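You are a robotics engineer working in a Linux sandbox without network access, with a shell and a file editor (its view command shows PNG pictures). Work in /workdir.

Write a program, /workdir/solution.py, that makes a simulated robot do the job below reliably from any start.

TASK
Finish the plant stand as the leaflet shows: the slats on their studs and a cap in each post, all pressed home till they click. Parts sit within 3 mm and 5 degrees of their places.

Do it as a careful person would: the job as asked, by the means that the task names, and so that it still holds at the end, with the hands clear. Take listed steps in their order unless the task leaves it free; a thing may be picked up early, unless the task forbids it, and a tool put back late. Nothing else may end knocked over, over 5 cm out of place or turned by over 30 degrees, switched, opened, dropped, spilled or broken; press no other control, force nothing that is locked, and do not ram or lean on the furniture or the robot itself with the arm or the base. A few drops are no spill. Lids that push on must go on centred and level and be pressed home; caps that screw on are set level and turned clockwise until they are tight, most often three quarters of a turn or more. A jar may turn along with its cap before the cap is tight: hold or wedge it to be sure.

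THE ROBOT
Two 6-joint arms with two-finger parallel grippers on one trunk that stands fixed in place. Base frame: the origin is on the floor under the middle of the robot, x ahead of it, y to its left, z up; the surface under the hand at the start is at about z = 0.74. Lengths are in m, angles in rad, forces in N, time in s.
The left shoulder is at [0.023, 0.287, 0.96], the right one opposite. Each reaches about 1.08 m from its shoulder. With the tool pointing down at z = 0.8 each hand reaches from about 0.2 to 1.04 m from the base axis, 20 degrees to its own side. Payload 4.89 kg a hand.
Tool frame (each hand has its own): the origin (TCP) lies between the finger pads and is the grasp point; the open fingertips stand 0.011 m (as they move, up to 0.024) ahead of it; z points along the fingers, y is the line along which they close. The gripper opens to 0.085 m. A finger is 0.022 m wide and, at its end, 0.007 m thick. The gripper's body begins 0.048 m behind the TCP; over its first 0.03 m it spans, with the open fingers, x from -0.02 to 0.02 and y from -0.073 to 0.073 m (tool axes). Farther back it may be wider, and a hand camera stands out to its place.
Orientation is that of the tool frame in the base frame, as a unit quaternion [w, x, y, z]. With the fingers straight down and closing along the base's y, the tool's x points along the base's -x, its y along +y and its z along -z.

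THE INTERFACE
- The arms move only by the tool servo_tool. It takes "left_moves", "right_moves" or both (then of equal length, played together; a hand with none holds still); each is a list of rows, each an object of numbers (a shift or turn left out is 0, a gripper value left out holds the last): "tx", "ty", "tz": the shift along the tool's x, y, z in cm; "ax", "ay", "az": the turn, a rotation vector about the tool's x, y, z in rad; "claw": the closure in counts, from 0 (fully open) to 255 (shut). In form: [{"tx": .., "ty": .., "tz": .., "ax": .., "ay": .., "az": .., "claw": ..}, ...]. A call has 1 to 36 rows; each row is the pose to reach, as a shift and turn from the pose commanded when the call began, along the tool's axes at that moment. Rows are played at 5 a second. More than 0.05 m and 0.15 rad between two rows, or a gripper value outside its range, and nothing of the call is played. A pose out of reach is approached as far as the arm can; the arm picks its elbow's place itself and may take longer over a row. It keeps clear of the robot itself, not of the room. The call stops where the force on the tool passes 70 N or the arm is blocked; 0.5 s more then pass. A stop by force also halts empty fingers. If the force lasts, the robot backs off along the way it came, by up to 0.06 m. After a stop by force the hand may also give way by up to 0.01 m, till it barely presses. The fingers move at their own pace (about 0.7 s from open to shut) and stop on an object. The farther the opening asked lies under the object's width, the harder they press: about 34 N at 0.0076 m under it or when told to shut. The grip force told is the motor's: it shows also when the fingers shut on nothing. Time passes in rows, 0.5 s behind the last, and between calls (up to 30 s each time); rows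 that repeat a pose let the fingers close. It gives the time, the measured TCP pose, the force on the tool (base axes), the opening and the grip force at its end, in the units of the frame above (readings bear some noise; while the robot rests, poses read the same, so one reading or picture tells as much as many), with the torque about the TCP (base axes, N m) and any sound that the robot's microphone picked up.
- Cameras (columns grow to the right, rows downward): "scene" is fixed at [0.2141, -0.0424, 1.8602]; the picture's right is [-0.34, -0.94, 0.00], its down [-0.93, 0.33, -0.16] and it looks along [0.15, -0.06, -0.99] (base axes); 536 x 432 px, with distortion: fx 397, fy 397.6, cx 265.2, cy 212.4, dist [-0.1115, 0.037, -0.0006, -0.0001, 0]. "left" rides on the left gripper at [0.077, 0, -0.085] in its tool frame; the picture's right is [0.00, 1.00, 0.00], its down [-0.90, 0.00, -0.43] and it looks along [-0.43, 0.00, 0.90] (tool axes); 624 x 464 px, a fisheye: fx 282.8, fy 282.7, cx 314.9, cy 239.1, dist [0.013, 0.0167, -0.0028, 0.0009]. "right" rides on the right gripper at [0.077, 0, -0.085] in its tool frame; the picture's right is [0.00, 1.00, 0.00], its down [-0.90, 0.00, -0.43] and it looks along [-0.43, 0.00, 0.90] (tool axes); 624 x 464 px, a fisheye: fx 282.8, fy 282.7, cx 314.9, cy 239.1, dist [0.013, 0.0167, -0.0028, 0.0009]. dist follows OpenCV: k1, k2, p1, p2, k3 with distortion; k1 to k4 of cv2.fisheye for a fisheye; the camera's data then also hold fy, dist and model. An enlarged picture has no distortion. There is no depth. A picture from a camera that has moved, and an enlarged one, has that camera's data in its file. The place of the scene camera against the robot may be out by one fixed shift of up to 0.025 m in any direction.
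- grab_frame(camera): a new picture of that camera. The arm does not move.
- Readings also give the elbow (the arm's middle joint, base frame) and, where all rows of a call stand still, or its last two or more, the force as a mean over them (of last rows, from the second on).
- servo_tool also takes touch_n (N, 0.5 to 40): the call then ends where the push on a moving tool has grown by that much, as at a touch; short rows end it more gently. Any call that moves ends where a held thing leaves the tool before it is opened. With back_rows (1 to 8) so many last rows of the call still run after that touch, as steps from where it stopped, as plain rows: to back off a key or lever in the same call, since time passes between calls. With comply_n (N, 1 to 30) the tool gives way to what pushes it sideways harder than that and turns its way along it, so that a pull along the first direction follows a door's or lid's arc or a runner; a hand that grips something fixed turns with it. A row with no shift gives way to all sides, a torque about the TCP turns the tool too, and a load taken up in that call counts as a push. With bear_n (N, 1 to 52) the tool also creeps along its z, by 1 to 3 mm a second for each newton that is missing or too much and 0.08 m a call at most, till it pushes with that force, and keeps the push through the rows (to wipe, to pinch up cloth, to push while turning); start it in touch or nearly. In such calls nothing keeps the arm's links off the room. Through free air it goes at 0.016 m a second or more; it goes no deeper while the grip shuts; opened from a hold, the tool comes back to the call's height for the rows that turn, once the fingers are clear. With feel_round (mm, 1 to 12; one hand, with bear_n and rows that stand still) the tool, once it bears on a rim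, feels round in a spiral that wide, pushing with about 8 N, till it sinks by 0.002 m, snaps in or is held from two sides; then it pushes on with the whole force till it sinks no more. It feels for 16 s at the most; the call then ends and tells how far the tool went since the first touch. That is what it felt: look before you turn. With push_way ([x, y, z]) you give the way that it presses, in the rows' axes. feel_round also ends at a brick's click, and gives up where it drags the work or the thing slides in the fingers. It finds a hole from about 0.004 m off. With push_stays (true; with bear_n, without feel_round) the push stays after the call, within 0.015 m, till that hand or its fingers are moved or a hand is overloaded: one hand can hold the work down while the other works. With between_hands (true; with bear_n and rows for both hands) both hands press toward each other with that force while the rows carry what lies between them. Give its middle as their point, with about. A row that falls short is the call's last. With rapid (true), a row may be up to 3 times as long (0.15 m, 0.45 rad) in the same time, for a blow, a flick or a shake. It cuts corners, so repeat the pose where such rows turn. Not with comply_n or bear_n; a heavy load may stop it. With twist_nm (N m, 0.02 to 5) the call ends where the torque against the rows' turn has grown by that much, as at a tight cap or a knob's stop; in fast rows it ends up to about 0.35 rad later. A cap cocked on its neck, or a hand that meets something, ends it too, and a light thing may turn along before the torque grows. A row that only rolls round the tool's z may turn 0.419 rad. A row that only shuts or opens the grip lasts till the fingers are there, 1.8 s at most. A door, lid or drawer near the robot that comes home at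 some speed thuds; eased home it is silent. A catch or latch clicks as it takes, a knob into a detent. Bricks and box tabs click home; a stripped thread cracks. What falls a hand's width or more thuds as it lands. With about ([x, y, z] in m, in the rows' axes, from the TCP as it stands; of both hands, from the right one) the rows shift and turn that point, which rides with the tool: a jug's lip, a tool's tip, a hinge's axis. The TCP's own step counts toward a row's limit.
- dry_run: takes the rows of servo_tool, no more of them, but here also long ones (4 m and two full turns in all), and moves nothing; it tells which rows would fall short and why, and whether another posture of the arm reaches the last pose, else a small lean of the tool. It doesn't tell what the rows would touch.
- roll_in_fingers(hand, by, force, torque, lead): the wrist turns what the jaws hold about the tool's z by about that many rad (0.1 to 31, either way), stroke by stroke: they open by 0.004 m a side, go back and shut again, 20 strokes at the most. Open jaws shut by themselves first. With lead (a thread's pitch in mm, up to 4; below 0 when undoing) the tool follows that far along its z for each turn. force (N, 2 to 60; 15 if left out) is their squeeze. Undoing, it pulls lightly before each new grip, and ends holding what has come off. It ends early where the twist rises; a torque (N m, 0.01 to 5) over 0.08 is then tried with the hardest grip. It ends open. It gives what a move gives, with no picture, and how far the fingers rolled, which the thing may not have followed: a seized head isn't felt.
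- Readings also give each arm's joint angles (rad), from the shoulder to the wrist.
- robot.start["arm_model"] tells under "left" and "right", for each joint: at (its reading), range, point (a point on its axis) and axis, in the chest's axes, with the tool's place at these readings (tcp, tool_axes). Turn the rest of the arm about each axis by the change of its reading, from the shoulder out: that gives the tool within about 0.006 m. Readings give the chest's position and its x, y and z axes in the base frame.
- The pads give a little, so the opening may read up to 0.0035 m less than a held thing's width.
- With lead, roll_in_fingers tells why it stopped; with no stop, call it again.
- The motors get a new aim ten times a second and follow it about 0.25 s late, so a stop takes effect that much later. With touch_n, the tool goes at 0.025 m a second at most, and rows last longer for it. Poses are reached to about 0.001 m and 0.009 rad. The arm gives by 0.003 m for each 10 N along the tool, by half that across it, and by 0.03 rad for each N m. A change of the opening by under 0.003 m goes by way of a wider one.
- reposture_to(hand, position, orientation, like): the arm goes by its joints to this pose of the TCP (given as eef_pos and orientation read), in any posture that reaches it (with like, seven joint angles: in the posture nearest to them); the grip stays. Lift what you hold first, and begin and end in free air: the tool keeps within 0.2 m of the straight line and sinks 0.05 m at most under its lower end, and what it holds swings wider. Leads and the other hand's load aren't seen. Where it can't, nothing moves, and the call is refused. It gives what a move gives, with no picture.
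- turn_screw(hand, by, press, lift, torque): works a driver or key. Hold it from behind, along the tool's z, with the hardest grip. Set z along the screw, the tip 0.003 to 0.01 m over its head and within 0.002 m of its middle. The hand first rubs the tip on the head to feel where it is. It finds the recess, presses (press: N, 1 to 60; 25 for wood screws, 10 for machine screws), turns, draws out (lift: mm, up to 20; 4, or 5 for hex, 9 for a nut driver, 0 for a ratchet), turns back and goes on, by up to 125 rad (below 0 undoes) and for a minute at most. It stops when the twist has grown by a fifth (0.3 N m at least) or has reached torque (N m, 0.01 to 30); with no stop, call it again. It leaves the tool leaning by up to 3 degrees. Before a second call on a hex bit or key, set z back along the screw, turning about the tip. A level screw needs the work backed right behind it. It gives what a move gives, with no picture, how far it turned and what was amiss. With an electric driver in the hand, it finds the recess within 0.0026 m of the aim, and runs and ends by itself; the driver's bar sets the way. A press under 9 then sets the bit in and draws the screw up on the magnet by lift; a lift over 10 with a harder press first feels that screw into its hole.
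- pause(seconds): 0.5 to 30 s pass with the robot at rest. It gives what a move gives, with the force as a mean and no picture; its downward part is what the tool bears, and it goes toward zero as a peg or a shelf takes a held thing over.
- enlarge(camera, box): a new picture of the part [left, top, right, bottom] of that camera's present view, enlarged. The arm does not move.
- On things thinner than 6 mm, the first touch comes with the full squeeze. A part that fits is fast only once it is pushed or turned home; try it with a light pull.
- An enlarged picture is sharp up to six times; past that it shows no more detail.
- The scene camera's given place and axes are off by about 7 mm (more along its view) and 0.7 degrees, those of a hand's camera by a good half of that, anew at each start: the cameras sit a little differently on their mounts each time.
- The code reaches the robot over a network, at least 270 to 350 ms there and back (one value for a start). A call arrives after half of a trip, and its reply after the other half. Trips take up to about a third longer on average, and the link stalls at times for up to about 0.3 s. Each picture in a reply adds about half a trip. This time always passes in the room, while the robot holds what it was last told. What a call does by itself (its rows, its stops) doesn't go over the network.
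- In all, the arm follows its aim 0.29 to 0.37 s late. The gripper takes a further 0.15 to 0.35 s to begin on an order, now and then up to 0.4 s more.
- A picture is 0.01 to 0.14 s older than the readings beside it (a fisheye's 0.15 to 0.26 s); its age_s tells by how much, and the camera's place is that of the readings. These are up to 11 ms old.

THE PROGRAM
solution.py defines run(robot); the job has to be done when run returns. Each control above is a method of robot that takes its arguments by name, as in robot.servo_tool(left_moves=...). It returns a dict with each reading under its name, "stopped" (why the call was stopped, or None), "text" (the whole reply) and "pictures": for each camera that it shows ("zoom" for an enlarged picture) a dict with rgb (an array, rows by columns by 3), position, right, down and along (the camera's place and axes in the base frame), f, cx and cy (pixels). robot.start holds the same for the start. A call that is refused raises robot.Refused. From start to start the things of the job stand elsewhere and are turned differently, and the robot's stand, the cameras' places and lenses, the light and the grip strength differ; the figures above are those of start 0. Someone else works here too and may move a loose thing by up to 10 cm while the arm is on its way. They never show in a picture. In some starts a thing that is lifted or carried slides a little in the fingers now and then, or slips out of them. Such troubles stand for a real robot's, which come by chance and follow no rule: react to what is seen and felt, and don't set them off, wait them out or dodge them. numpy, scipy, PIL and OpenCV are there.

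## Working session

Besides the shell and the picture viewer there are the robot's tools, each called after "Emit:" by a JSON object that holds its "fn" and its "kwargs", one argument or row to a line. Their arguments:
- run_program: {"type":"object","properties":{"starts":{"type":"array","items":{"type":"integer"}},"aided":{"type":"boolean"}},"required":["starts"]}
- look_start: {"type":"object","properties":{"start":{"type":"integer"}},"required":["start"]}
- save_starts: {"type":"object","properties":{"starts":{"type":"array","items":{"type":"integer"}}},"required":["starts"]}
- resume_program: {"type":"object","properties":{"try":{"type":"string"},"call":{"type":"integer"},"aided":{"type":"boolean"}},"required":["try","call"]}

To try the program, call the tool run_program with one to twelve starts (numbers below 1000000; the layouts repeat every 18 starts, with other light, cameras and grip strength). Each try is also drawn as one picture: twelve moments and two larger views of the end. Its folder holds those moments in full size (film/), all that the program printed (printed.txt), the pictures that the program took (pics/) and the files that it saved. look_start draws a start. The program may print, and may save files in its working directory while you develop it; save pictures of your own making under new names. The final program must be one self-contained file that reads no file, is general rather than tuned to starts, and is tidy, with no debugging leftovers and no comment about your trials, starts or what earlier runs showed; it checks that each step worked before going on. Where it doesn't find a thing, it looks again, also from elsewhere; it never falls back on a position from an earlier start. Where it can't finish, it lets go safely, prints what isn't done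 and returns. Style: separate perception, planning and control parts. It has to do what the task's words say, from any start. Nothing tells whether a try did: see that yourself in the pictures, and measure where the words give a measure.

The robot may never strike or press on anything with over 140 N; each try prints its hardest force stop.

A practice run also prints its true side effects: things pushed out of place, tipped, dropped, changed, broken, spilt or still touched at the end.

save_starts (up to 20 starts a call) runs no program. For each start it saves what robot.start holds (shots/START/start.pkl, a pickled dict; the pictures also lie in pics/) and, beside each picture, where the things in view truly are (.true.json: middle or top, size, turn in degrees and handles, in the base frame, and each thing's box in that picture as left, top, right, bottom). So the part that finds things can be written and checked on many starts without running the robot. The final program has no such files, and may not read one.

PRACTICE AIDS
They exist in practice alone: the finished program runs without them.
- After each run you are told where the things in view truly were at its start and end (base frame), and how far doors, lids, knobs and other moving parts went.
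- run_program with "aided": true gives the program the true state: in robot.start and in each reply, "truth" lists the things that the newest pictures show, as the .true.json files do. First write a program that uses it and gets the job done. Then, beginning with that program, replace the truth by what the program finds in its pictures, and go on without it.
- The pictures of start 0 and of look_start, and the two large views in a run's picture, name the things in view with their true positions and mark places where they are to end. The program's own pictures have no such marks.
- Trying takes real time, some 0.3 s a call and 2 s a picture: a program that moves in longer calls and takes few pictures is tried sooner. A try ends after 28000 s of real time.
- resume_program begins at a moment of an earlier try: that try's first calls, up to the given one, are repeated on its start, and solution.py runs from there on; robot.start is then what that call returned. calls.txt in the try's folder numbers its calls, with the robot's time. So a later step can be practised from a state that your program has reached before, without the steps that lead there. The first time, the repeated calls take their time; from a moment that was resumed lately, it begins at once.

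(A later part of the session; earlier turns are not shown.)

```bash
cd /workdir; ls; ls runs | tail -20; wc -l src/*.py; cat dev/build.sh; cat src/p1.py
```

```text
dev
pics
runs
shots
solution.py
src
start0
013_start1
013_start11
013_start16
013_start17
014_start38
014_start44
014_start45
014_start51
015_start54
015_start57
015_start58
015_start61
015_start64
016_start54
016_start66
016_start67
016_start68
017_start1
017_start11
017_start6
   392 src/p1.py
   681 src/p2.py
   452 src/p3.py
   149 src/p4.py
   449 src/p5.py
  2123 total
#!/bin/bash
cd /workdir
if [ "$1" = final ]; then cat src/p?.py > solution.py; else cat src/p?.py dev/hook.py $2 | sed "s/^_LIMIT = 9999/_LIMIT = ${1:-800}/" > solution.py; fi
python3 -c "import ast;ast.parse(open('solution.py').read())"; wc -l solution.py
"""Finish the two-step plant stand: three slats on the low step, three on the high step, then six caps.

The file has five parts: shapes (geometry and the measures of the kit), perception (pictures to poses),
planning (reach, clearance, viewpoints, grasps), control (the two hands) and the job that ties them together.
Lengths are in metres and angles in radians; a pose is a 4 x 4 matrix in the base frame.
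"""
import contextlib
import copy
import functools
import itertools
import math
from dataclasses import dataclass

import cv2
import numpy as np
from scipy import ndimage
from scipy.optimize import least_squares, linear_sum_assignment
from scipy.spatial.transform import Rotation

# =====================================================================================================
# Shapes
# =====================================================================================================

X, Y, Z = np.eye(3)
CORNER_SIGNS = np.array(list(itertools.product((-1.0, 1.0), repeat=3)))


def make_pose(rotation=None, position=(0.0, 0.0, 0.0)):
    pose = np.eye(4)
    if rotation is not None:
        pose[:3, :3] = rotation
    pose[:3, 3] = position
    return pose


def shift(x=0.0, y=0.0, z=0.0):
    return make_pose(position=(x, y, z))


def turn(axis, angle=1.0):
    return make_pose(cv2.Rodrigues(np.asarray(axis, float) * angle)[0])


def inverse(pose):
    return make_pose(pose[:3, :3].T, -pose[:3, :3].T @ pose[:3, 3])


def transform(pose, points):
    return np.asarray(points, float) @ pose[:3, :3].T + pose[:3, 3]


def unit(vectors):
    return vectors / (np.linalg.norm(vectors, axis=-1, keepdims=True) + 1e-12)


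def rotation_vector(rotation):
    return Rotation.from_matrix(rotation).as_rotvec()


def nudged(pose, step):
    """The pose shifted by step[:3] and turned by step[3:], both in its own axes."""
    return pose @ shift(*step[:3]) @ turn(step[3:])


def difference(pose, other):
    """The step that `nudged` needs to take `pose` to `other`."""
    relative = inverse(pose) @ other
    return np.concatenate([relative[:3, 3], rotation_vector(relative[:3, :3])])


def distance(pose, other):
    return float(np.linalg.norm(pose[:3, 3] - other[:3, 3]))


def angle_between(a, b):
    return math.acos(max(-1.0, min(1.0, float(a @ b))))


def turn_between(pose, other):
    return float(np.linalg.norm(difference(pose, other)[3:]))


def straight(start, goal, longest, widest):
    """Evenly spaced poses after `start` up to `goal`, at most so far and so many radians apart."""
    step = difference(start, goal)
    count = max(1, math.ceil(np.linalg.norm(step[:3]) / longest), math.ceil(np.linalg.norm(step[3:]) / widest))
    return [nudged(start, step * (index + 1) / count) for index in range(count)]


class Boxes:
    """A set of oriented boxes, each with a margin of room that it asks for."""

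    def __init__(self, centres=(), halves=(), axes=None, margins=0.0):
        self.centres = np.array(centres, float).reshape(-1, 3)
        self.halves = np.array(halves, float).reshape(-1, 3)
        count = len(self.centres)
        self.axes = np.broadcast_to(np.eye(3) if axes is None else axes, (count, 3, 3))
        self.margins = np.broadcast_to(margins, (count,))

    @classmethod
    def spanning(cls, limits, margins=0.0):
        """From rows of (x from, x to, y from, y to, z from, z to)."""
        limits = np.array(limits, float).reshape(-1, 3, 2)
        return cls(limits.mean(2), np.ptp(limits, axis=2) / 2, margins=margins)

    @classmethod
    def joined(cls, sets):
        sets = [cls(), *sets]
        return cls(*(np.concatenate([getattr(one, field) for one in sets])
                     for field in ("centres", "halves", "axes", "margins")))

    def __len__(self):
        return len(self.centres)

    def __getitem__(self, index):
        return Boxes(self.centres[index], self.halves[index], self.axes[index], self.margins[index])

    def __add__(self, other):
        return Boxes.joined([self, other])

    def at(self, pose):
        return Boxes(transform(pose, self.centres), self.halves, pose[:3, :3] @ self.axes, self.margins)

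    def grown(self, amount):
        return Boxes(self.centres, self.halves + amount, self.axes, self.margins)

    def asking(self, margins):
        return Boxes(self.centres, self.halves, self.axes, margins)

    def corners(self):
        return self.centres[:, None] + (CORNER_SIGNS * self.halves[:, None]) @ self.axes.transpose(0, 2, 1)

    def crossed_by(self, origin, points, beyond=1.0):
        """For each point: does the ray from the origin meet a box within `beyond` times the way to the point?"""
        start = np.einsum("bi,bij->bj", origin - self.centres, self.axes)[:, None]
        way = (points - origin) @ self.axes
        way = np.where(np.abs(way) < 1e-12, 1e-12, way)
        first, second = (-self.halves[:, None] - start) / way, (self.halves[:, None] - start) / way
        enter, leave = np.minimum(first, second).max(2), np.maximum(first, second).min(2)
        return ((enter < leave) & (leave > 0) & (enter < beyond)).any(0)

    def gap_to(self, other, enough=0.03):
        """The least room between the two sets beyond their margins (separating axes), up to `enough`."""
        offset = other.centres[None] - self.centres[:, None]
        margin = self.margins[:, None] + other.margins[None]
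        local = np.abs(np.einsum("abi,bij->abj", offset, other.axes)) - other.halves
        rough = np.linalg.norm(np.maximum(local, 0), axis=2) - np.linalg.norm(self.halves, axis=1)[:, None]
        i, j = np.nonzero(rough - margin < enough)
        if not len(i):
            return enough
        mine, theirs = self.axes[i].transpose(0, 2, 1), other.axes[j].transpose(0, 2, 1)
        skew = np.cross(mine[:, :, None], theirs[:, None]).reshape(-1, 9, 3)
        normals = np.concatenate([mine, theirs, unit(skew + 1e-7)], axis=1)
        extent = (np.abs(normals @ self.axes[i]) @ self.halves[i][:, :, None]
                  + np.abs(normals @ other.axes[j]) @ other.halves[j][:, :, None])
        gaps = (np.abs(normals @ offset[i, j][:, :, None]) - extent)[:, :, 0].max(1) - margin[i, j]
        return min(enough, float(gaps.min()))


# ----- The kit. The stand's origin is the middle of its foot; x runs along the slats, +y toward the low step.

BENCH_HEIGHT = 0.74
BOARD_THICKNESS = 0.01
HALF_SPAN = 0.095
POST_HALF, OPENING_HALF, BAR_HALF = 0.0125, 0.0105, 0.01
LOW_RAIL_TOP, HIGH_RAIL_TOP, CROSSBAR_TOP = 0.065, 0.125, 0.04
STUD_HEIGHT = 0.012
STUD_PLACES = (0.0375, 0.1325, 0.085)
RING_RADIUS = 0.0065
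POST_TOPS = np.array([(side * HALF_SPAN, y, top) for y, top in ((0.17, 0.087), (0.0, 0.147), (-0.17, 0.147))
                      for side in (1, -1)])


def _bars(xs, ys, top, along):
    half = [BAR_HALF] * 3
    half[along] = HALF_SPAN - POST_HALF if along == 0 else 0.085 - POST_HALF
    centres = [(x, y, top - BAR_HALF) for x in xs for y in ys]
    return Boxes(centres, [half] * len(centres))


POSTS = Boxes(POST_TOPS * (1, 1, 0.5), [(POST_HALF, POST_HALF, top / 2) for top in POST_TOPS[:, 2]])
LOW_RAILS = _bars((-HALF_SPAN, HALF_SPAN), (0.085,), LOW_RAIL_TOP, along=1)
HIGH_RAILS = _bars((-HALF_SPAN, HALF_SPAN), (-0.085,), HIGH_RAIL_TOP, along=1)
CROSSBARS = _bars((0.0,), (-0.17, 0.0, 0.17), CROSSBAR_TOP, along=0)
STAND = Boxes.joined([POSTS, LOW_RAILS, HIGH_RAILS, CROSSBARS])
STUDS = Boxes.spanning([(x - 0.003, x + 0.003, way * y - 0.003, way * y + 0.003, top, top + STUD_HEIGHT)
                        for way, top in ((1, LOW_RAIL_TOP), (-1, HIGH_RAIL_TOP))
                        for y in STUD_PLACES for x in (-HALF_SPAN, HALF_SPAN)])


@dataclass(frozen=True, eq=False)
class Kind:
    """A kind of part. Its origin is where it is gripped; z points up when it is mounted."""
    name: str
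    colour: str
    tint: str
    shape: Boxes
    rounding: tuple      # radius of each box's edges
    symmetry: int        # alike after 1/symmetry of a turn about z
    engagement: float    # how far it travels from first entering to home
    let_go_at: float     # how far short of home the fingers leave it, to stay clear of its neighbours

    @property
    def top(self):
        return self.shape.halves[0, 2]

    def alike(self, pose):
        return [pose @ turn(Z, 2 * math.pi * k / self.symmetry) for k in range(self.symmetry)]


SLAT = Kind("slat", "wood", "ruddy", Boxes([(0, 0, 0)], [(0.108, 0.015, 0.0075)]), (0.0005,), 2, STUD_HEIGHT, 0.007)
CAP_LAYERS = ((0.0125, -0.0045, 0.0045), (0.0103, -0.0145, -0.003), (0.0088, -0.0175, -0.0125))
CAP_SHAPE = Boxes.spanning([(-half, half, -half, half, low, high) for half, low, high in CAP_LAYERS])
CAP = Kind("cap", "black", "dull", CAP_SHAPE, (0.0022, 0.0003, 0.0003), 4, 0.013, 0.0)
CAP_LYING = math.radians(77)


@dataclass(eq=False)
class Part:
    kind: Kind
    pose: np.ndarray
    agreement: float = 0.0     # how well the latest pictures bore the pose out
    failures: int = 0

    def boxes(self):
        return self.kind.shape.at(self.pose)


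@dataclass(eq=False)
class Seat:
    """Where a part belongs, in the stand's axes."""
    name: str
    kind: Kind
    place: np.ndarray
    post: int = -1
    filled: bool = False
    pressed: bool = False
    clicked: bool = False
    attempts: int = 0


def leaflet_seats():
    """The twelve seats in the leaflet's order."""
    seats = [Seat(f"{level} slat {number + 1}", SLAT, shift(0, way * y, top + SLAT.top))
             for level, way, top in (("low", 1, LOW_RAIL_TOP), ("high", -1, HIGH_RAIL_TOP))
             for number, y in enumerate(STUD_PLACES)]
    return seats + [Seat(f"cap {post + 1}", CAP, shift(*top) @ shift(z=CAP.top), post)
                    for post, top in enumerate(POST_TOPS)]


def resting(kind, rotation, x, y, support):
    """The pose of a part that rests with this rotation on a level support."""
    return shift(x, y, support - kind.shape.at(rotation).corners()[..., 2].min()) @ rotation


# ----- The work place, in the axes of the parts board's top.

BOARD = Boxes.spanning([(-0.165, 0.165, -0.41, 0.41, -BOARD_THICKNESS, 0)])
BENCH = Boxes.spanning([(-1, 1, -1.5, 1.5, -0.5, -BOARD_THICKNESS)])
WALL = Boxes.spanning([(0.42, 1, -1.5, 1.5, -0.1, 1.5)])
CLUTTER = ((-0.25, 0.055), (0.2, 0.28))     # from which x on other things on the bench may be how tall

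# ----- The leaflet on its rest, from the middle of the foot's front edge; and the robot's trunk, in the base frame.

LEAFLET_FOOT = Boxes.spanning([(0, 0.19, -0.21, 0.21, 0, 0.006)])
LEAFLET_SHEET = Boxes.spanning([(0, 0.08, -0.21, 0.21, 0, 0.3)]).at(shift(x=0.02) @ turn(Y, math.radians(29)))
LEAFLET = (LEAFLET_FOOT + LEAFLET_SHEET).asking(0.007)
TRUNK = Boxes.spanning([(-0.2, 0.16, -0.58, 0.58, 0.5, 0.8), (-0.11, -0.045, -0.03, 0.03, 0.8, 2)], margins=0.004)


@dataclass
class Surroundings:
    """What can hide a thing from a camera, and what has the thing's colour and so spoils it even from behind."""
    screens: Boxes = Boxes()
    alike: Boxes = Boxes()

    def blocking(self, eye):
        """All of it as screens: what is alike is shrunk toward the eye, where it covers the same rays."""
        alike = self.alike
        return self.screens + Boxes(eye + 0.1 * (alike.centres - eye), 0.1 * alike.halves, alike.axes)


class Scene:
    """What is known of the stand, its seats and the loose parts."""

    def __init__(self, stand):
        self.stand = self.board = stand
        self.leaflet = LEAFLET.grown((0, 0.15, 0.02)).at(stand @ shift(0.155, 0, -BOARD_THICKNESS))
        self.bench_limits = np.array([[-1.0, 1.0], [-1.5, 1.5]])
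        self.clear_stretch = np.array([-0.49, 0.49])
        self.seats, self.parts = leaflet_seats(), []

    def inside_bench(self, points):
        """How far inside the bench's edges the points are."""
        local = transform(inverse(self.board), points)[..., :2]
        return np.minimum(local - self.bench_limits[:, 0], self.bench_limits[:, 1] - local).min(-1)

    def off_bench(self):
        """Thin slabs, level with the bench, through which one looks past it at the floor."""
        (near, far), (right, left) = self.bench_limits
        spans = ((-2, near, -2, 2), (far, 2, -2, 2), (-2, 2, -2, right), (-2, 2, left, 2))
        return Boxes.spanning([(*span, -BOARD_THICKNESS - 0.001, -BOARD_THICKNESS) for span in spans]).at(self.board)

    def surroundings(self, kind, without=None):
        alike = [part.boxes() for part in self.loose_parts(kind) if part is not without]
        alike += [self.seated(seat) for seat in self.seats if seat.kind is kind and seat.filled]
        if kind is CAP:
            alike.append(self.off_bench())
        return Surroundings(self.assembly() + self.loose(without), Boxes.joined(alike).grown(0.0015))

    def supports(self):
        return self.board[2, 3], self.board[2, 3] - BOARD_THICKNESS

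    def loose_parts(self, kind):
        return [part for part in self.parts if part.kind is kind]

    def empty_seats(self, kind):
        return [seat for seat in self.seats if seat.kind is kind and not seat.filled]

    def open_posts(self):
        return [seat.post for seat in self.empty_seats(CAP)]

    def seated(self, seat):
        return seat.kind.shape.at(self.stand @ seat.place)

    def mounted(self):
        return Boxes.joined([self.seated(seat) for seat in self.seats if seat.filled])

    def assembly(self):
        return (STAND.at(self.stand) + self.mounted()).asking(0.0005)

    def loose(self, without=None):
        return Boxes.joined([part.boxes() for part in self.parts if part is not without]).asking(0.002)

    def add(self, part):
        """Take in a loose part. The bench is taken to be clear of other things as far out as parts have lain."""
        self.parts.append(part)
        if part.agreement > 0:
            along = transform(inverse(self.board), part.boxes().corners())[..., 1].ravel()
            places = [*self.clear_stretch, *along - 0.05, *along + 0.05]
            self.clear_stretch = np.array([min(places), max(places)])

    def obstacles(self, without=None):
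        """All that a hand must miss."""
        ends = zip((self.bench_limits[1, 0], self.clear_stretch[1]), (self.clear_stretch[0], self.bench_limits[1, 1]))
        clutter = Boxes.spanning([(x, 1, *end, -0.1, top) for end in ends for x, top in CLUTTER if end[0] < end[1]])
        room = (BOARD.grown((0.003, 0.003, 0)) + BENCH).asking(0.001) + WALL + clutter
        return Boxes.joined([room.at(self.board), self.leaflet, TRUNK, self.assembly(), STUDS.at(self.stand),
                             self.loose(without)])


# ----- The hand, in the tool's axes.

FULL_OPENING = 0.085
PAD_HALF_WIDTH = 0.011
CAMERA_MOUNT = make_pose(np.array([Y, unit(np.array([-0.903, 0, -0.43])), unit(np.array([-0.43, 0, 0.903]))]).T,
                         (0.077, 0, -0.085))
HAND_BODY = Boxes.spanning([(-0.02, 0.02, -0.045, 0.045, -0.1, -0.048),
                            (-0.014, 0.014, -0.072, 0.072, -0.096, -0.064),
                            (-0.04, 0.04, -0.04, 0.04, -0.2, -0.095),
                            (-0.056, -0.028, -0.02, 0.02, -0.122, -0.08)], margins=0.005)
CAMERA_BODY = Boxes.spanning([(0.066, 0.104, -0.018, 0.018, -0.115, -0.077),
                              (0.035, 0.07, -0.008, 0.008, -0.128, -0.098)], margins=0.006)


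def fingertip(opening):
    """How far the fingertips stand ahead of the TCP."""
    return math.sqrt(0.0572 ** 2 - (opening / 2 - 0.005) ** 2) - 0.0327


@functools.lru_cache(maxsize=64)
def fingers(opening):
    """Pad, back, joint and outer link of both fingers."""
    inner, tip = opening / 2, fingertip(opening)
    finger = Boxes.spanning([(-PAD_HALF_WIDTH, PAD_HALF_WIDTH, inner, inner + 0.007, tip - 0.038, tip),
                             (-0.008, 0.008, inner + 0.007, inner + 0.0145, tip - 0.04, tip - 0.0065),
                             (-0.0195, 0.0195, inner - 0.002, inner + 0.03, -0.05, tip - 0.037)], margins=(0, 0, 0.002))
    knuckle, joint = np.array([0, 0.064, -0.07]), np.array([0, inner + 0.029, tip - 0.046])
    along = unit(joint - knuckle)
    finger += Boxes([(knuckle + joint) / 2], [(0.014, 0.008, np.linalg.norm(joint - knuckle) / 2 + 0.007)],
                    np.array([X, np.cross(along, X), along]).T, margins=0.002)
    return finger + finger.at(turn(Z, math.pi))


def hand_shape(*openings):
    return Boxes.joined([HAND_BODY, CAMERA_BODY, *map(fingers, openings)])


def blind_spots(opening, leeway=0.0015):
    """What of the hand stands in its own camera's picture."""
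    return fingers(opening).grown(leeway) + Boxes.spanning([(-0.02, 0.02, -0.085, 0.085, -0.1, -0.052)])
```

```bash
cd /workdir; dev/build.sh final; sed -n 1,350p src/p2.py
```

```text
2123 solution.py

# =====================================================================================================
# Perception
# =====================================================================================================

MAP_SCALE = 128     # colour maps are kept as 16-bit multiples of one over this
PLAUSIBLE, CONVINCING = 0.5, 0.7
FEWEST_EDGES = 30


def ramp(values, zero, one):
    return np.clip((values - zero) / (one - zero), 0, 1)


def chroma(rgb):
    """Redness and blueness against green, as logarithms, so that they hardly depend on the light."""
    logs = np.log(rgb + 3.0)
    return logs[..., 0] - logs[..., 1], logs[..., 2] - logs[..., 1]


def colour_cast(picture):
    """The chroma of the gripper's own grey body, which fills the bottom middle of a hand camera's picture."""
    height, width = picture["rgb"].shape[:2]
    body = picture["rgb"][int(0.95 * height):, int(0.44 * width):int(0.56 * width)]
    return tuple(float(np.clip(value, -0.12, 0.12)) for value in chroma(body.reshape(-1, 3).mean(0)))


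def colour_maps(rgb, cast):
    """By name: the smoothed picture, how much each pixel has each of the scene's colours (0 to 1), and two tints.

    The tints (ruddy, dull) rise steadily toward a part's colour, so that its edges show against a like background.
    """
    rgb = rgb.astype(np.float32)
    smooth = cv2.GaussianBlur(rgb, (0, 0), 0.7)
    red, blue = (cv2.GaussianBlur(tint - offset, (0, 0), 1.0) for tint, offset in zip(chroma(rgb), cast))
    vivid, hue = np.hypot(red, blue), np.degrees(np.arctan2(-blue, red))
    warm, dark = ramp(vivid, 0.1, 0.18) * ramp(hue, 10, 20) * ramp(vivid, 0.95, 0.8), ramp(smooth[..., 1], 170, 130)
    yield "smooth", smooth
    yield "teal", ramp(-red, 0.2, 0.4) * ramp(blue - red, 0.15, 0.3) * ramp(blue, 0.25, 0.15)
    yield "wood", warm * ramp(hue, 59, 51)
    yield "board", warm * ramp(hue, 53, 59) * ramp(hue, 105, 95)
    yield "bench", ramp(vivid, 0.1, 0.16) * ramp(hue, 105, 115) * ramp(hue, 168, 160)
    yield "black", ramp(np.hypot(red, blue - 0.02), 0.19, 0.09) * dark
    yield "ruddy", 3.5 * ramp(red, 0.02, 0.43)
    yield "dull", 1.5 * ramp(vivid, 0.33, 0.03) * dark - 0.8 * np.log(smooth[..., 1] + 15)


class View:
    """One picture with its camera; `blind` are the boxes of the robot's hand that hide part of it."""

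    def __init__(self, picture, mount_error=np.zeros(6), cast=(0.0, 0.0), blind=Boxes()):
        axes = np.array([picture["right"], picture["down"], picture["along"]], float).T
        self.reported = make_pose(Rotation.from_matrix(axes).as_matrix(), picture["position"])
        self.pose = nudged(self.reported, mount_error)
        self.rgb, self.cast, self.blind = picture["rgb"], cast, blind
        self.focal = np.array([picture["f"], picture.get("fy", picture["f"])], float)
        self.centre = np.array([picture["cx"], picture["cy"]], float)
        self.model, self.distortion = picture.get("model"), picture.get("dist")
        self._maps = None

    @property
    def origin(self):
        return self.pose[:3, 3]

    def project(self, points):
        """Pixels of points; those outside the lens's field land far outside the picture."""
        local = (np.asarray(points, float) - self.origin) @ self.pose[:3, :3]
        flat = local[..., :2] / np.maximum(local[..., 2:], 1e-6)
        radius = np.linalg.norm(flat, axis=-1, keepdims=True) + 1e-12
        field = 4.0
        if self.model == "fisheye":
            angle, field = np.arctan(radius), math.tan(1.08)
            flat = flat / radius * angle * np.polyval([*self.distortion[::-1], 1], angle ** 2)
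        elif self.model == "radial":
            flat, field = flat * np.polyval([*self.distortion[1::-1], 1], radius ** 2), 1.3
        return np.where(radius < field, self.centre + self.focal * flat, -1000.0)

    def contains(self, pixels, border=1):
        return ((pixels >= border) & (pixels <= np.array(self.rgb.shape[1::-1]) - 1 - border)).all(-1)

    def sample(self, name, pixels):
        """The values of one of the picture's colour maps at these pixels."""
        if self._maps is None:
            self._maps = {key: np.round(MAP_SCALE * values).astype(np.int16)
                          for key, values in colour_maps(self.rgb, self.cast)}
        pixels = pixels.astype(np.float32)
        return cv2.remap(self._maps[name], pixels[..., 0], pixels[..., 1], cv2.INTER_LINEAR) / np.float32(MAP_SCALE)


class Sheet:
    """A grid on a level plane, onto which pictures are laid and shapes are cast as a camera sees them."""

    def __init__(self, pose, half_x, half_y, cell):
        self.pose, self.cell = pose, cell
        self.half = np.array([round(half_x / cell), round(half_y / cell)])
        self.shape = tuple(2 * self.half[::-1] + 1)

    def point(self, column, row):
        x, y = (np.asarray(column) - self.half[0]) * self.cell, (np.asarray(row) - self.half[1]) * self.cell
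        return transform(self.pose, np.stack([x, y, np.zeros_like(x)], -1))

    def shadow(self, origin, boxes):
        """The cells that the boxes cover, seen from the origin."""
        mask = np.zeros(self.shape, np.uint8)
        local = inverse(self.pose)
        eye = transform(local, origin)
        rays = unit(transform(local, boxes.corners()) - eye)
        cells = (eye[:2] + rays[..., :2] * (eye[2] / np.maximum(-rays[..., 2:], 0.05))) / self.cell + self.half
        for corners in np.round(cells * 8).astype(np.int32):
            cv2.fillConvexPoly(mask, cv2.convexHull(corners), 1, shift=3)
        return mask.astype(np.float32)

    def lay(self, view, names, around=Surroundings()):
        """The view's colour maps on the sheet, followed by the mask of the cells that it sees."""
        pixels = view.project(self.point(*np.meshgrid(np.arange(self.shape[1]), np.arange(self.shape[0]))))
        above = around.screens[around.screens.corners()[..., 2].max(1, initial=0) > self.pose[2, 3] + 0.002]
        seen = view.contains(pixels) * (1 - self.shadow(view.origin, view.blind + above + around.alike))
        return [view.sample(name, pixels) * seen for name in names] + [seen]

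    def mosaic(self, views, names, around=Surroundings()):
        """The mean of each colour map over the views that see a cell, followed by their number."""
        *sums, count = sum(np.array(self.lay(view, names, around)) for view in views)
        return [total / np.maximum(count, 1) for total in sums] + [count]


def correlate(image, template):
    return cv2.filter2D(image, -1, template, borderType=cv2.BORDER_CONSTANT)


def peak(scores):
    _, best, _, (column, row) = cv2.minMaxLoc(scores)
    return best, column, row


def footprint(boxes, half, cell):
    """A template of the boxes as seen from straight above."""
    return Sheet(np.eye(4), half, half, cell).shadow(100 * Z, boxes)


def across(origin, points, tangents, outward):
    """Unit steps that cross a contour squarely, as seen from the origin, from its inside to its outside."""
    normals = unit(np.cross(tangents, points - origin))
    return normals * np.where((normals * outward).sum(1) < 0, -1, 1)[:, None]


def find_edges(view, points, normals, colour, span):
    """How far along each normal (within the span) the colour ends, and whether such an edge is there."""
    pixel = np.median(np.linalg.norm(points - view.origin, axis=1)) / view.focal[0]
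    step = max(0.5 * pixel, span / 30)
    near, far = max(1, round(pixel / step)), max(3, round(max(3 * pixel, 0.0007) / step))
    count = math.ceil(span / step) + 1
    offsets = np.arange(-count - far, count + far + 1) * step
    pixels = view.project(points[:, None] + offsets[:, None] * normals[:, None])
    tones, likeness = view.sample("smooth", pixels) ** 0.8, view.sample(colour, pixels)

    def moved(values, by):
        return values[:, far + by:far + by + 2 * count + 1]

    slope = np.linalg.norm(moved(tones, 1) - moved(tones, -1), axis=2)
    contrast = np.mean([moved(likeness, -by) - moved(likeness, by) for by in range(near, far + 1)], axis=0)
    merit = slope * np.clip(contrast, 0, 1) ** 2 / (1 + (offsets[far:-far] / span) ** 2)
    rows, best = np.arange(len(points)), 1 + merit[:, 1:-1].argmax(1)
    for _ in range(2):
        best = np.clip(best + np.argmax([slope[rows, best + by] for by in (-1, 0, 1)], axis=0) - 1, 1, 2 * count - 1)
    before, middle, after = (slope[rows, best + by] for by in (-1, 0, 1))
    fraction = np.clip(0.5 * (before - after) / np.minimum(before - 2 * middle + after, -1e-6), -0.5, 0.5)
    found = (contrast[rows, best] > 0.3) & view.contains(pixels[rows, best + far], border=3)
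    return (best - count + fraction) * step, found


# ----- The stand


def search_stand(views, around, half, cell, yaws):
    """The level pose near `around` that best explains the teal in the views, and how well (0 to 1)."""
    levels = []
    for bars in (LOW_RAILS, HIGH_RAILS, CROSSBARS):
        sheet = Sheet(around @ shift(z=bars.centres[0, 2]), half + 0.2, half + 0.2, cell)
        teal, count = sheet.mosaic(views, ["teal"])
        levels.append((bars, np.where(count > 0, teal, 0.1).astype(np.float32)))
    best = (-1.0, around)
    for yaw in yaws:
        total = 0
        for bars, teal in levels:
            inside, beside = (footprint(bars.grown(by).at(turn(Z, yaw)), 0.22, cell) for by in (-0.002, 0.03))
            total = total + correlate(teal, inside / inside.sum() - 0.5 * beside / beside.sum()) / len(levels)
        score, column, row = peak(total)
        if score / 0.8 > best[0]:
            x, y, _ = sheet.point(column, row)
            best = (score / 0.8, make_pose(around[:3, :3], (x, y, around[2, 3])) @ turn(Z, yaw))
    return best[1], best[0]


def find_stand(views):
    """The stand anywhere within the robot's reach, to about a centimetre."""
    middle = shift(0.65, 0, BENCH_HEIGHT + BOARD_THICKNESS)
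    rough, _ = search_stand(views, middle, 0.55, 0.008, np.radians(np.arange(0, 360, 5)))
    return search_stand(views, rough, 0.03, 0.003, np.radians(np.arange(-6, 6.1, 1)))


@dataclass
class Sighting:
    """Points on a post's opening (stand's axes), each on a plane through the camera (normals in its axes)."""
    view: View
    post: int
    points: np.ndarray
    normals: np.ndarray


def sight_posts(view, stand, posts, hidden_by=Boxes(), stray=0.02):
    """The edges of the open posts that the view shows within `stray` of where they are expected."""
    cell = 0.0005
    hole, mouth, rim = (footprint(Boxes([(0, 0, 0)], [(half, half, 0)]), 0.014, cell)
                        for half in (OPENING_HALF - 0.002, OPENING_HALF - 0.0005, POST_HALF - 0.0005))
    rim = rim - mouth
    sides = np.repeat([X, Y, -X, -Y], 9, axis=0)
    tangents = np.cross(Z, sides)
    outline = OPENING_HALF * (sides + tangents * np.tile(np.linspace(-0.72, 0.72, 9), 4)[:, None])
    sightings = []
    for post in posts:
        top = stand @ shift(*POST_TOPS[post])
        if unit(view.origin - top[:3, 3])[2] < 0.45:
            continue
        others = hidden_by + POSTS[np.arange(len(POSTS)) != post].at(stand)
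        sheet = Sheet(top, stray + 0.014, stray + 0.014, cell)
        teal, black, seen = sheet.lay(view, ["teal", "black"], Surroundings(others))
        scores = correlate(2 * black - seen, hole / hole.sum()) + correlate(2 * teal - seen, rim / rim.sum())
        edge = len(hole) // 2
        score, column, row = peak(scores[edge:-edge, edge:-edge])
        if score < 0.6:
            continue
        points = transform(make_pose(top[:3, :3], sheet.point(column + edge, row + edge)), outline)
        normals = across(view.origin, points, tangents @ top[:3, :3].T, sides @ top[:3, :3].T)
        offsets, found = find_edges(view, points, normals, "black", 0.0015)
        found &= ~(view.blind + others).crossed_by(view.origin, points)
        if (found.reshape(4, -1).sum(1) >= 3).sum() >= 3:
            rays = points + offsets[:, None] * normals - view.origin
            planes = unit(np.cross(tangents @ top[:3, :3].T, rays)) @ view.pose[:3, :3]
            sightings.append(Sighting(view, post, (POST_TOPS[post] + outline)[found], planes[found]))
    return sightings


def misfit(sighting, stand, camera):
    """In millimetres, how far the sighted points lie off their planes."""
    return 1000 * (transform(inverse(camera) @ stand, sighting.points) * sighting.normals).sum(1)


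def fit_stand(sightings, stand):
    """The stand slid and turned on its support to fit the sightings, and the typical misfit (mm)."""
    def placed(values):
        return nudged(stand, np.array([values[0], values[1], 0, 0, 0, values[2] * 5]) / 1000)

    def errors(values):
        return np.concatenate([misfit(one, placed(values), one.view.pose) for one in sightings] + [values * 0.2])

    result = least_squares(errors, np.zeros(3), loss="soft_l1", f_scale=0.2)
    return placed(result.x), float(np.median(np.abs(result.fun[:-3])))


def calibrate(sightings, stand):
    """Solve together for the stand's pose and the camera's error on its mount; also gives the typical misfit (mm)."""
    scale = np.array([0.02, 0.02, 0.001, 0.05] + [0.004] * 3 + [0.007] * 3)

    def unpack(values):
        values = values * scale
        return nudged(stand, np.array([*values[:3], 0, 0, values[3]])), values[4:]

    def errors(values):
        pose, mount = unpack(values)
        misfits = [misfit(one, pose, nudged(one.view.reported, mount)) for one in sightings]
        return np.concatenate([*misfits, 0.3 * values])

    result = least_squares(errors, np.zeros(len(scale)), loss="soft_l1", f_scale=0.3)
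    return *unpack(result.x), float(np.median(np.abs(result.fun[:-len(scale)])))


def relocate_stand(scene, views, trusted=0.012):
    """Correct the stand's pose by the open posts in the views, if they show it. One post is `trusted` only so far."""
    sightings = [sighting for view in views for sighting in
                 sight_posts(view, scene.stand, scene.open_posts(), scene.mounted(), stray=0.012)]
    if not sightings:
        return False
    stand, typical = fit_stand(sightings, scene.stand)
    if typical > 0.4 or (len({sighting.post for sighting in sightings}) < 2 and distance(stand, scene.stand) > trusted):
        return False
    scene.stand = stand
    return True


def best_cover(sheet, evidence, inside, outside=Boxes()):
    """The pose on the sheet at which one shape covers the most of the evidence and another the least."""
    stencil = Sheet(np.eye(4), 0.28, 0.45, sheet.cell)

    def best_at(yaw):
        first, second = (stencil.shadow(100 * Z, boxes.at(turn(Z, yaw))) for boxes in (inside, outside))
        return *peak(correlate(evidence.astype(np.float32), first - second * (1 - first))), yaw

    _, column, row, yaw = max(map(best_at, np.radians(np.arange(-20, 20.1, 0.5))))
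    return make_pose(sheet.pose[:3, :3], sheet.point(column, row)) @ turn(Z, yaw)


def find_board(views, stand):
    """The pose of the parts board that the stand is on."""
    sheet = Sheet(stand, 0.36, 0.6, 0.003)
    board, wood, bench, _ = sheet.mosaic(views, ["board", "wood", "bench"], Surroundings(STAND.at(stand)))
    return best_cover(sheet, board + 0.1 * wood - bench, BOARD)


def find_leaflet(views, scene):
    """The leaflet's boxes, by where the front of its foot hides the bench behind the board."""
    sheet = Sheet(scene.board @ shift(0.28, 0, -BOARD_THICKNESS), 0.11, 0.45, 0.003)
    bench, count = sheet.mosaic(views, ["bench"], Surroundings(STAND.at(scene.stand)))
    front = Boxes.spanning([(0, 0.04, -0.21, 0.21, 0, 0)])
    return LEAFLET.at(best_cover(sheet, (0.5 - bench) * (count > 0), front, front.grown(0.02).at(shift(x=-0.02))))


def find_bench_limits(views, board):
    """From where to where the bench reaches along the board's x and y. It is taken to go on where no end is seen."""
    sheet = Sheet(board @ shift(z=-BOARD_THICKNESS), 0.3, 0.6, 0.002)
    black, _ = sheet.mosaic(views, ["black"])
    limits = []
    for axis, half in enumerate(BOARD.halves[0, :2]):
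        middle, band = sheet.half[1 - axis], round(BOARD.halves[0, 1 - axis] / sheet.cell)
        floor = np.median(np.moveaxis(black, axis, 0)[middle - band:middle + band], axis=0)
        places = (np.arange(len(floor)) - sheet.half[axis]) * sheet.cell
        limits.append([way * (way * places[(way * places > half) & (floor > 0.3)]).min(initial=1.0) for way in (-1, 1)])
    return np.array(limits)


# ----- The loose parts


def outline(kind, pose, origin):
    """Points and outward normals of the part's silhouette, seen from the origin."""
    points, normals = [], []
    eye = transform(inverse(pose), origin)
    for index, (centre, half, radius) in enumerate(zip(kind.shape.centres, kind.shape.halves, kind.rounding)):
        core, own, steps, corners = half - radius, [], [], {}
        for along, first, second in ((0, 1, 2), (1, 2, 0), (2, 0, 1)):
            for a, b in itertools.product((-1, 1), repeat=2):
                if (a * (eye - centre)[first] > core[first]) == (b * (eye - centre)[second] > core[second]):
                    continue
                way, outward = np.eye(3)[along], a * np.eye(3)[first] + b * np.eye(3)[second]
                count = int(np.clip(core[along] / 0.0006, 4, 30))
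                own.append(centre + core * (outward + np.linspace(-0.95, 0.95, count)[:, None] * way))
                steps.append(across(eye, own[-1], way, outward))
                for end in (-1, 1):
                    corners.setdefault(tuple(outward + end * way), []).append(steps[-1][0])
        for signs, (before, after) in corners.items() if radius > 0.0015 else ():
            own.append(np.tile(centre + core * signs, (3, 1)))
```

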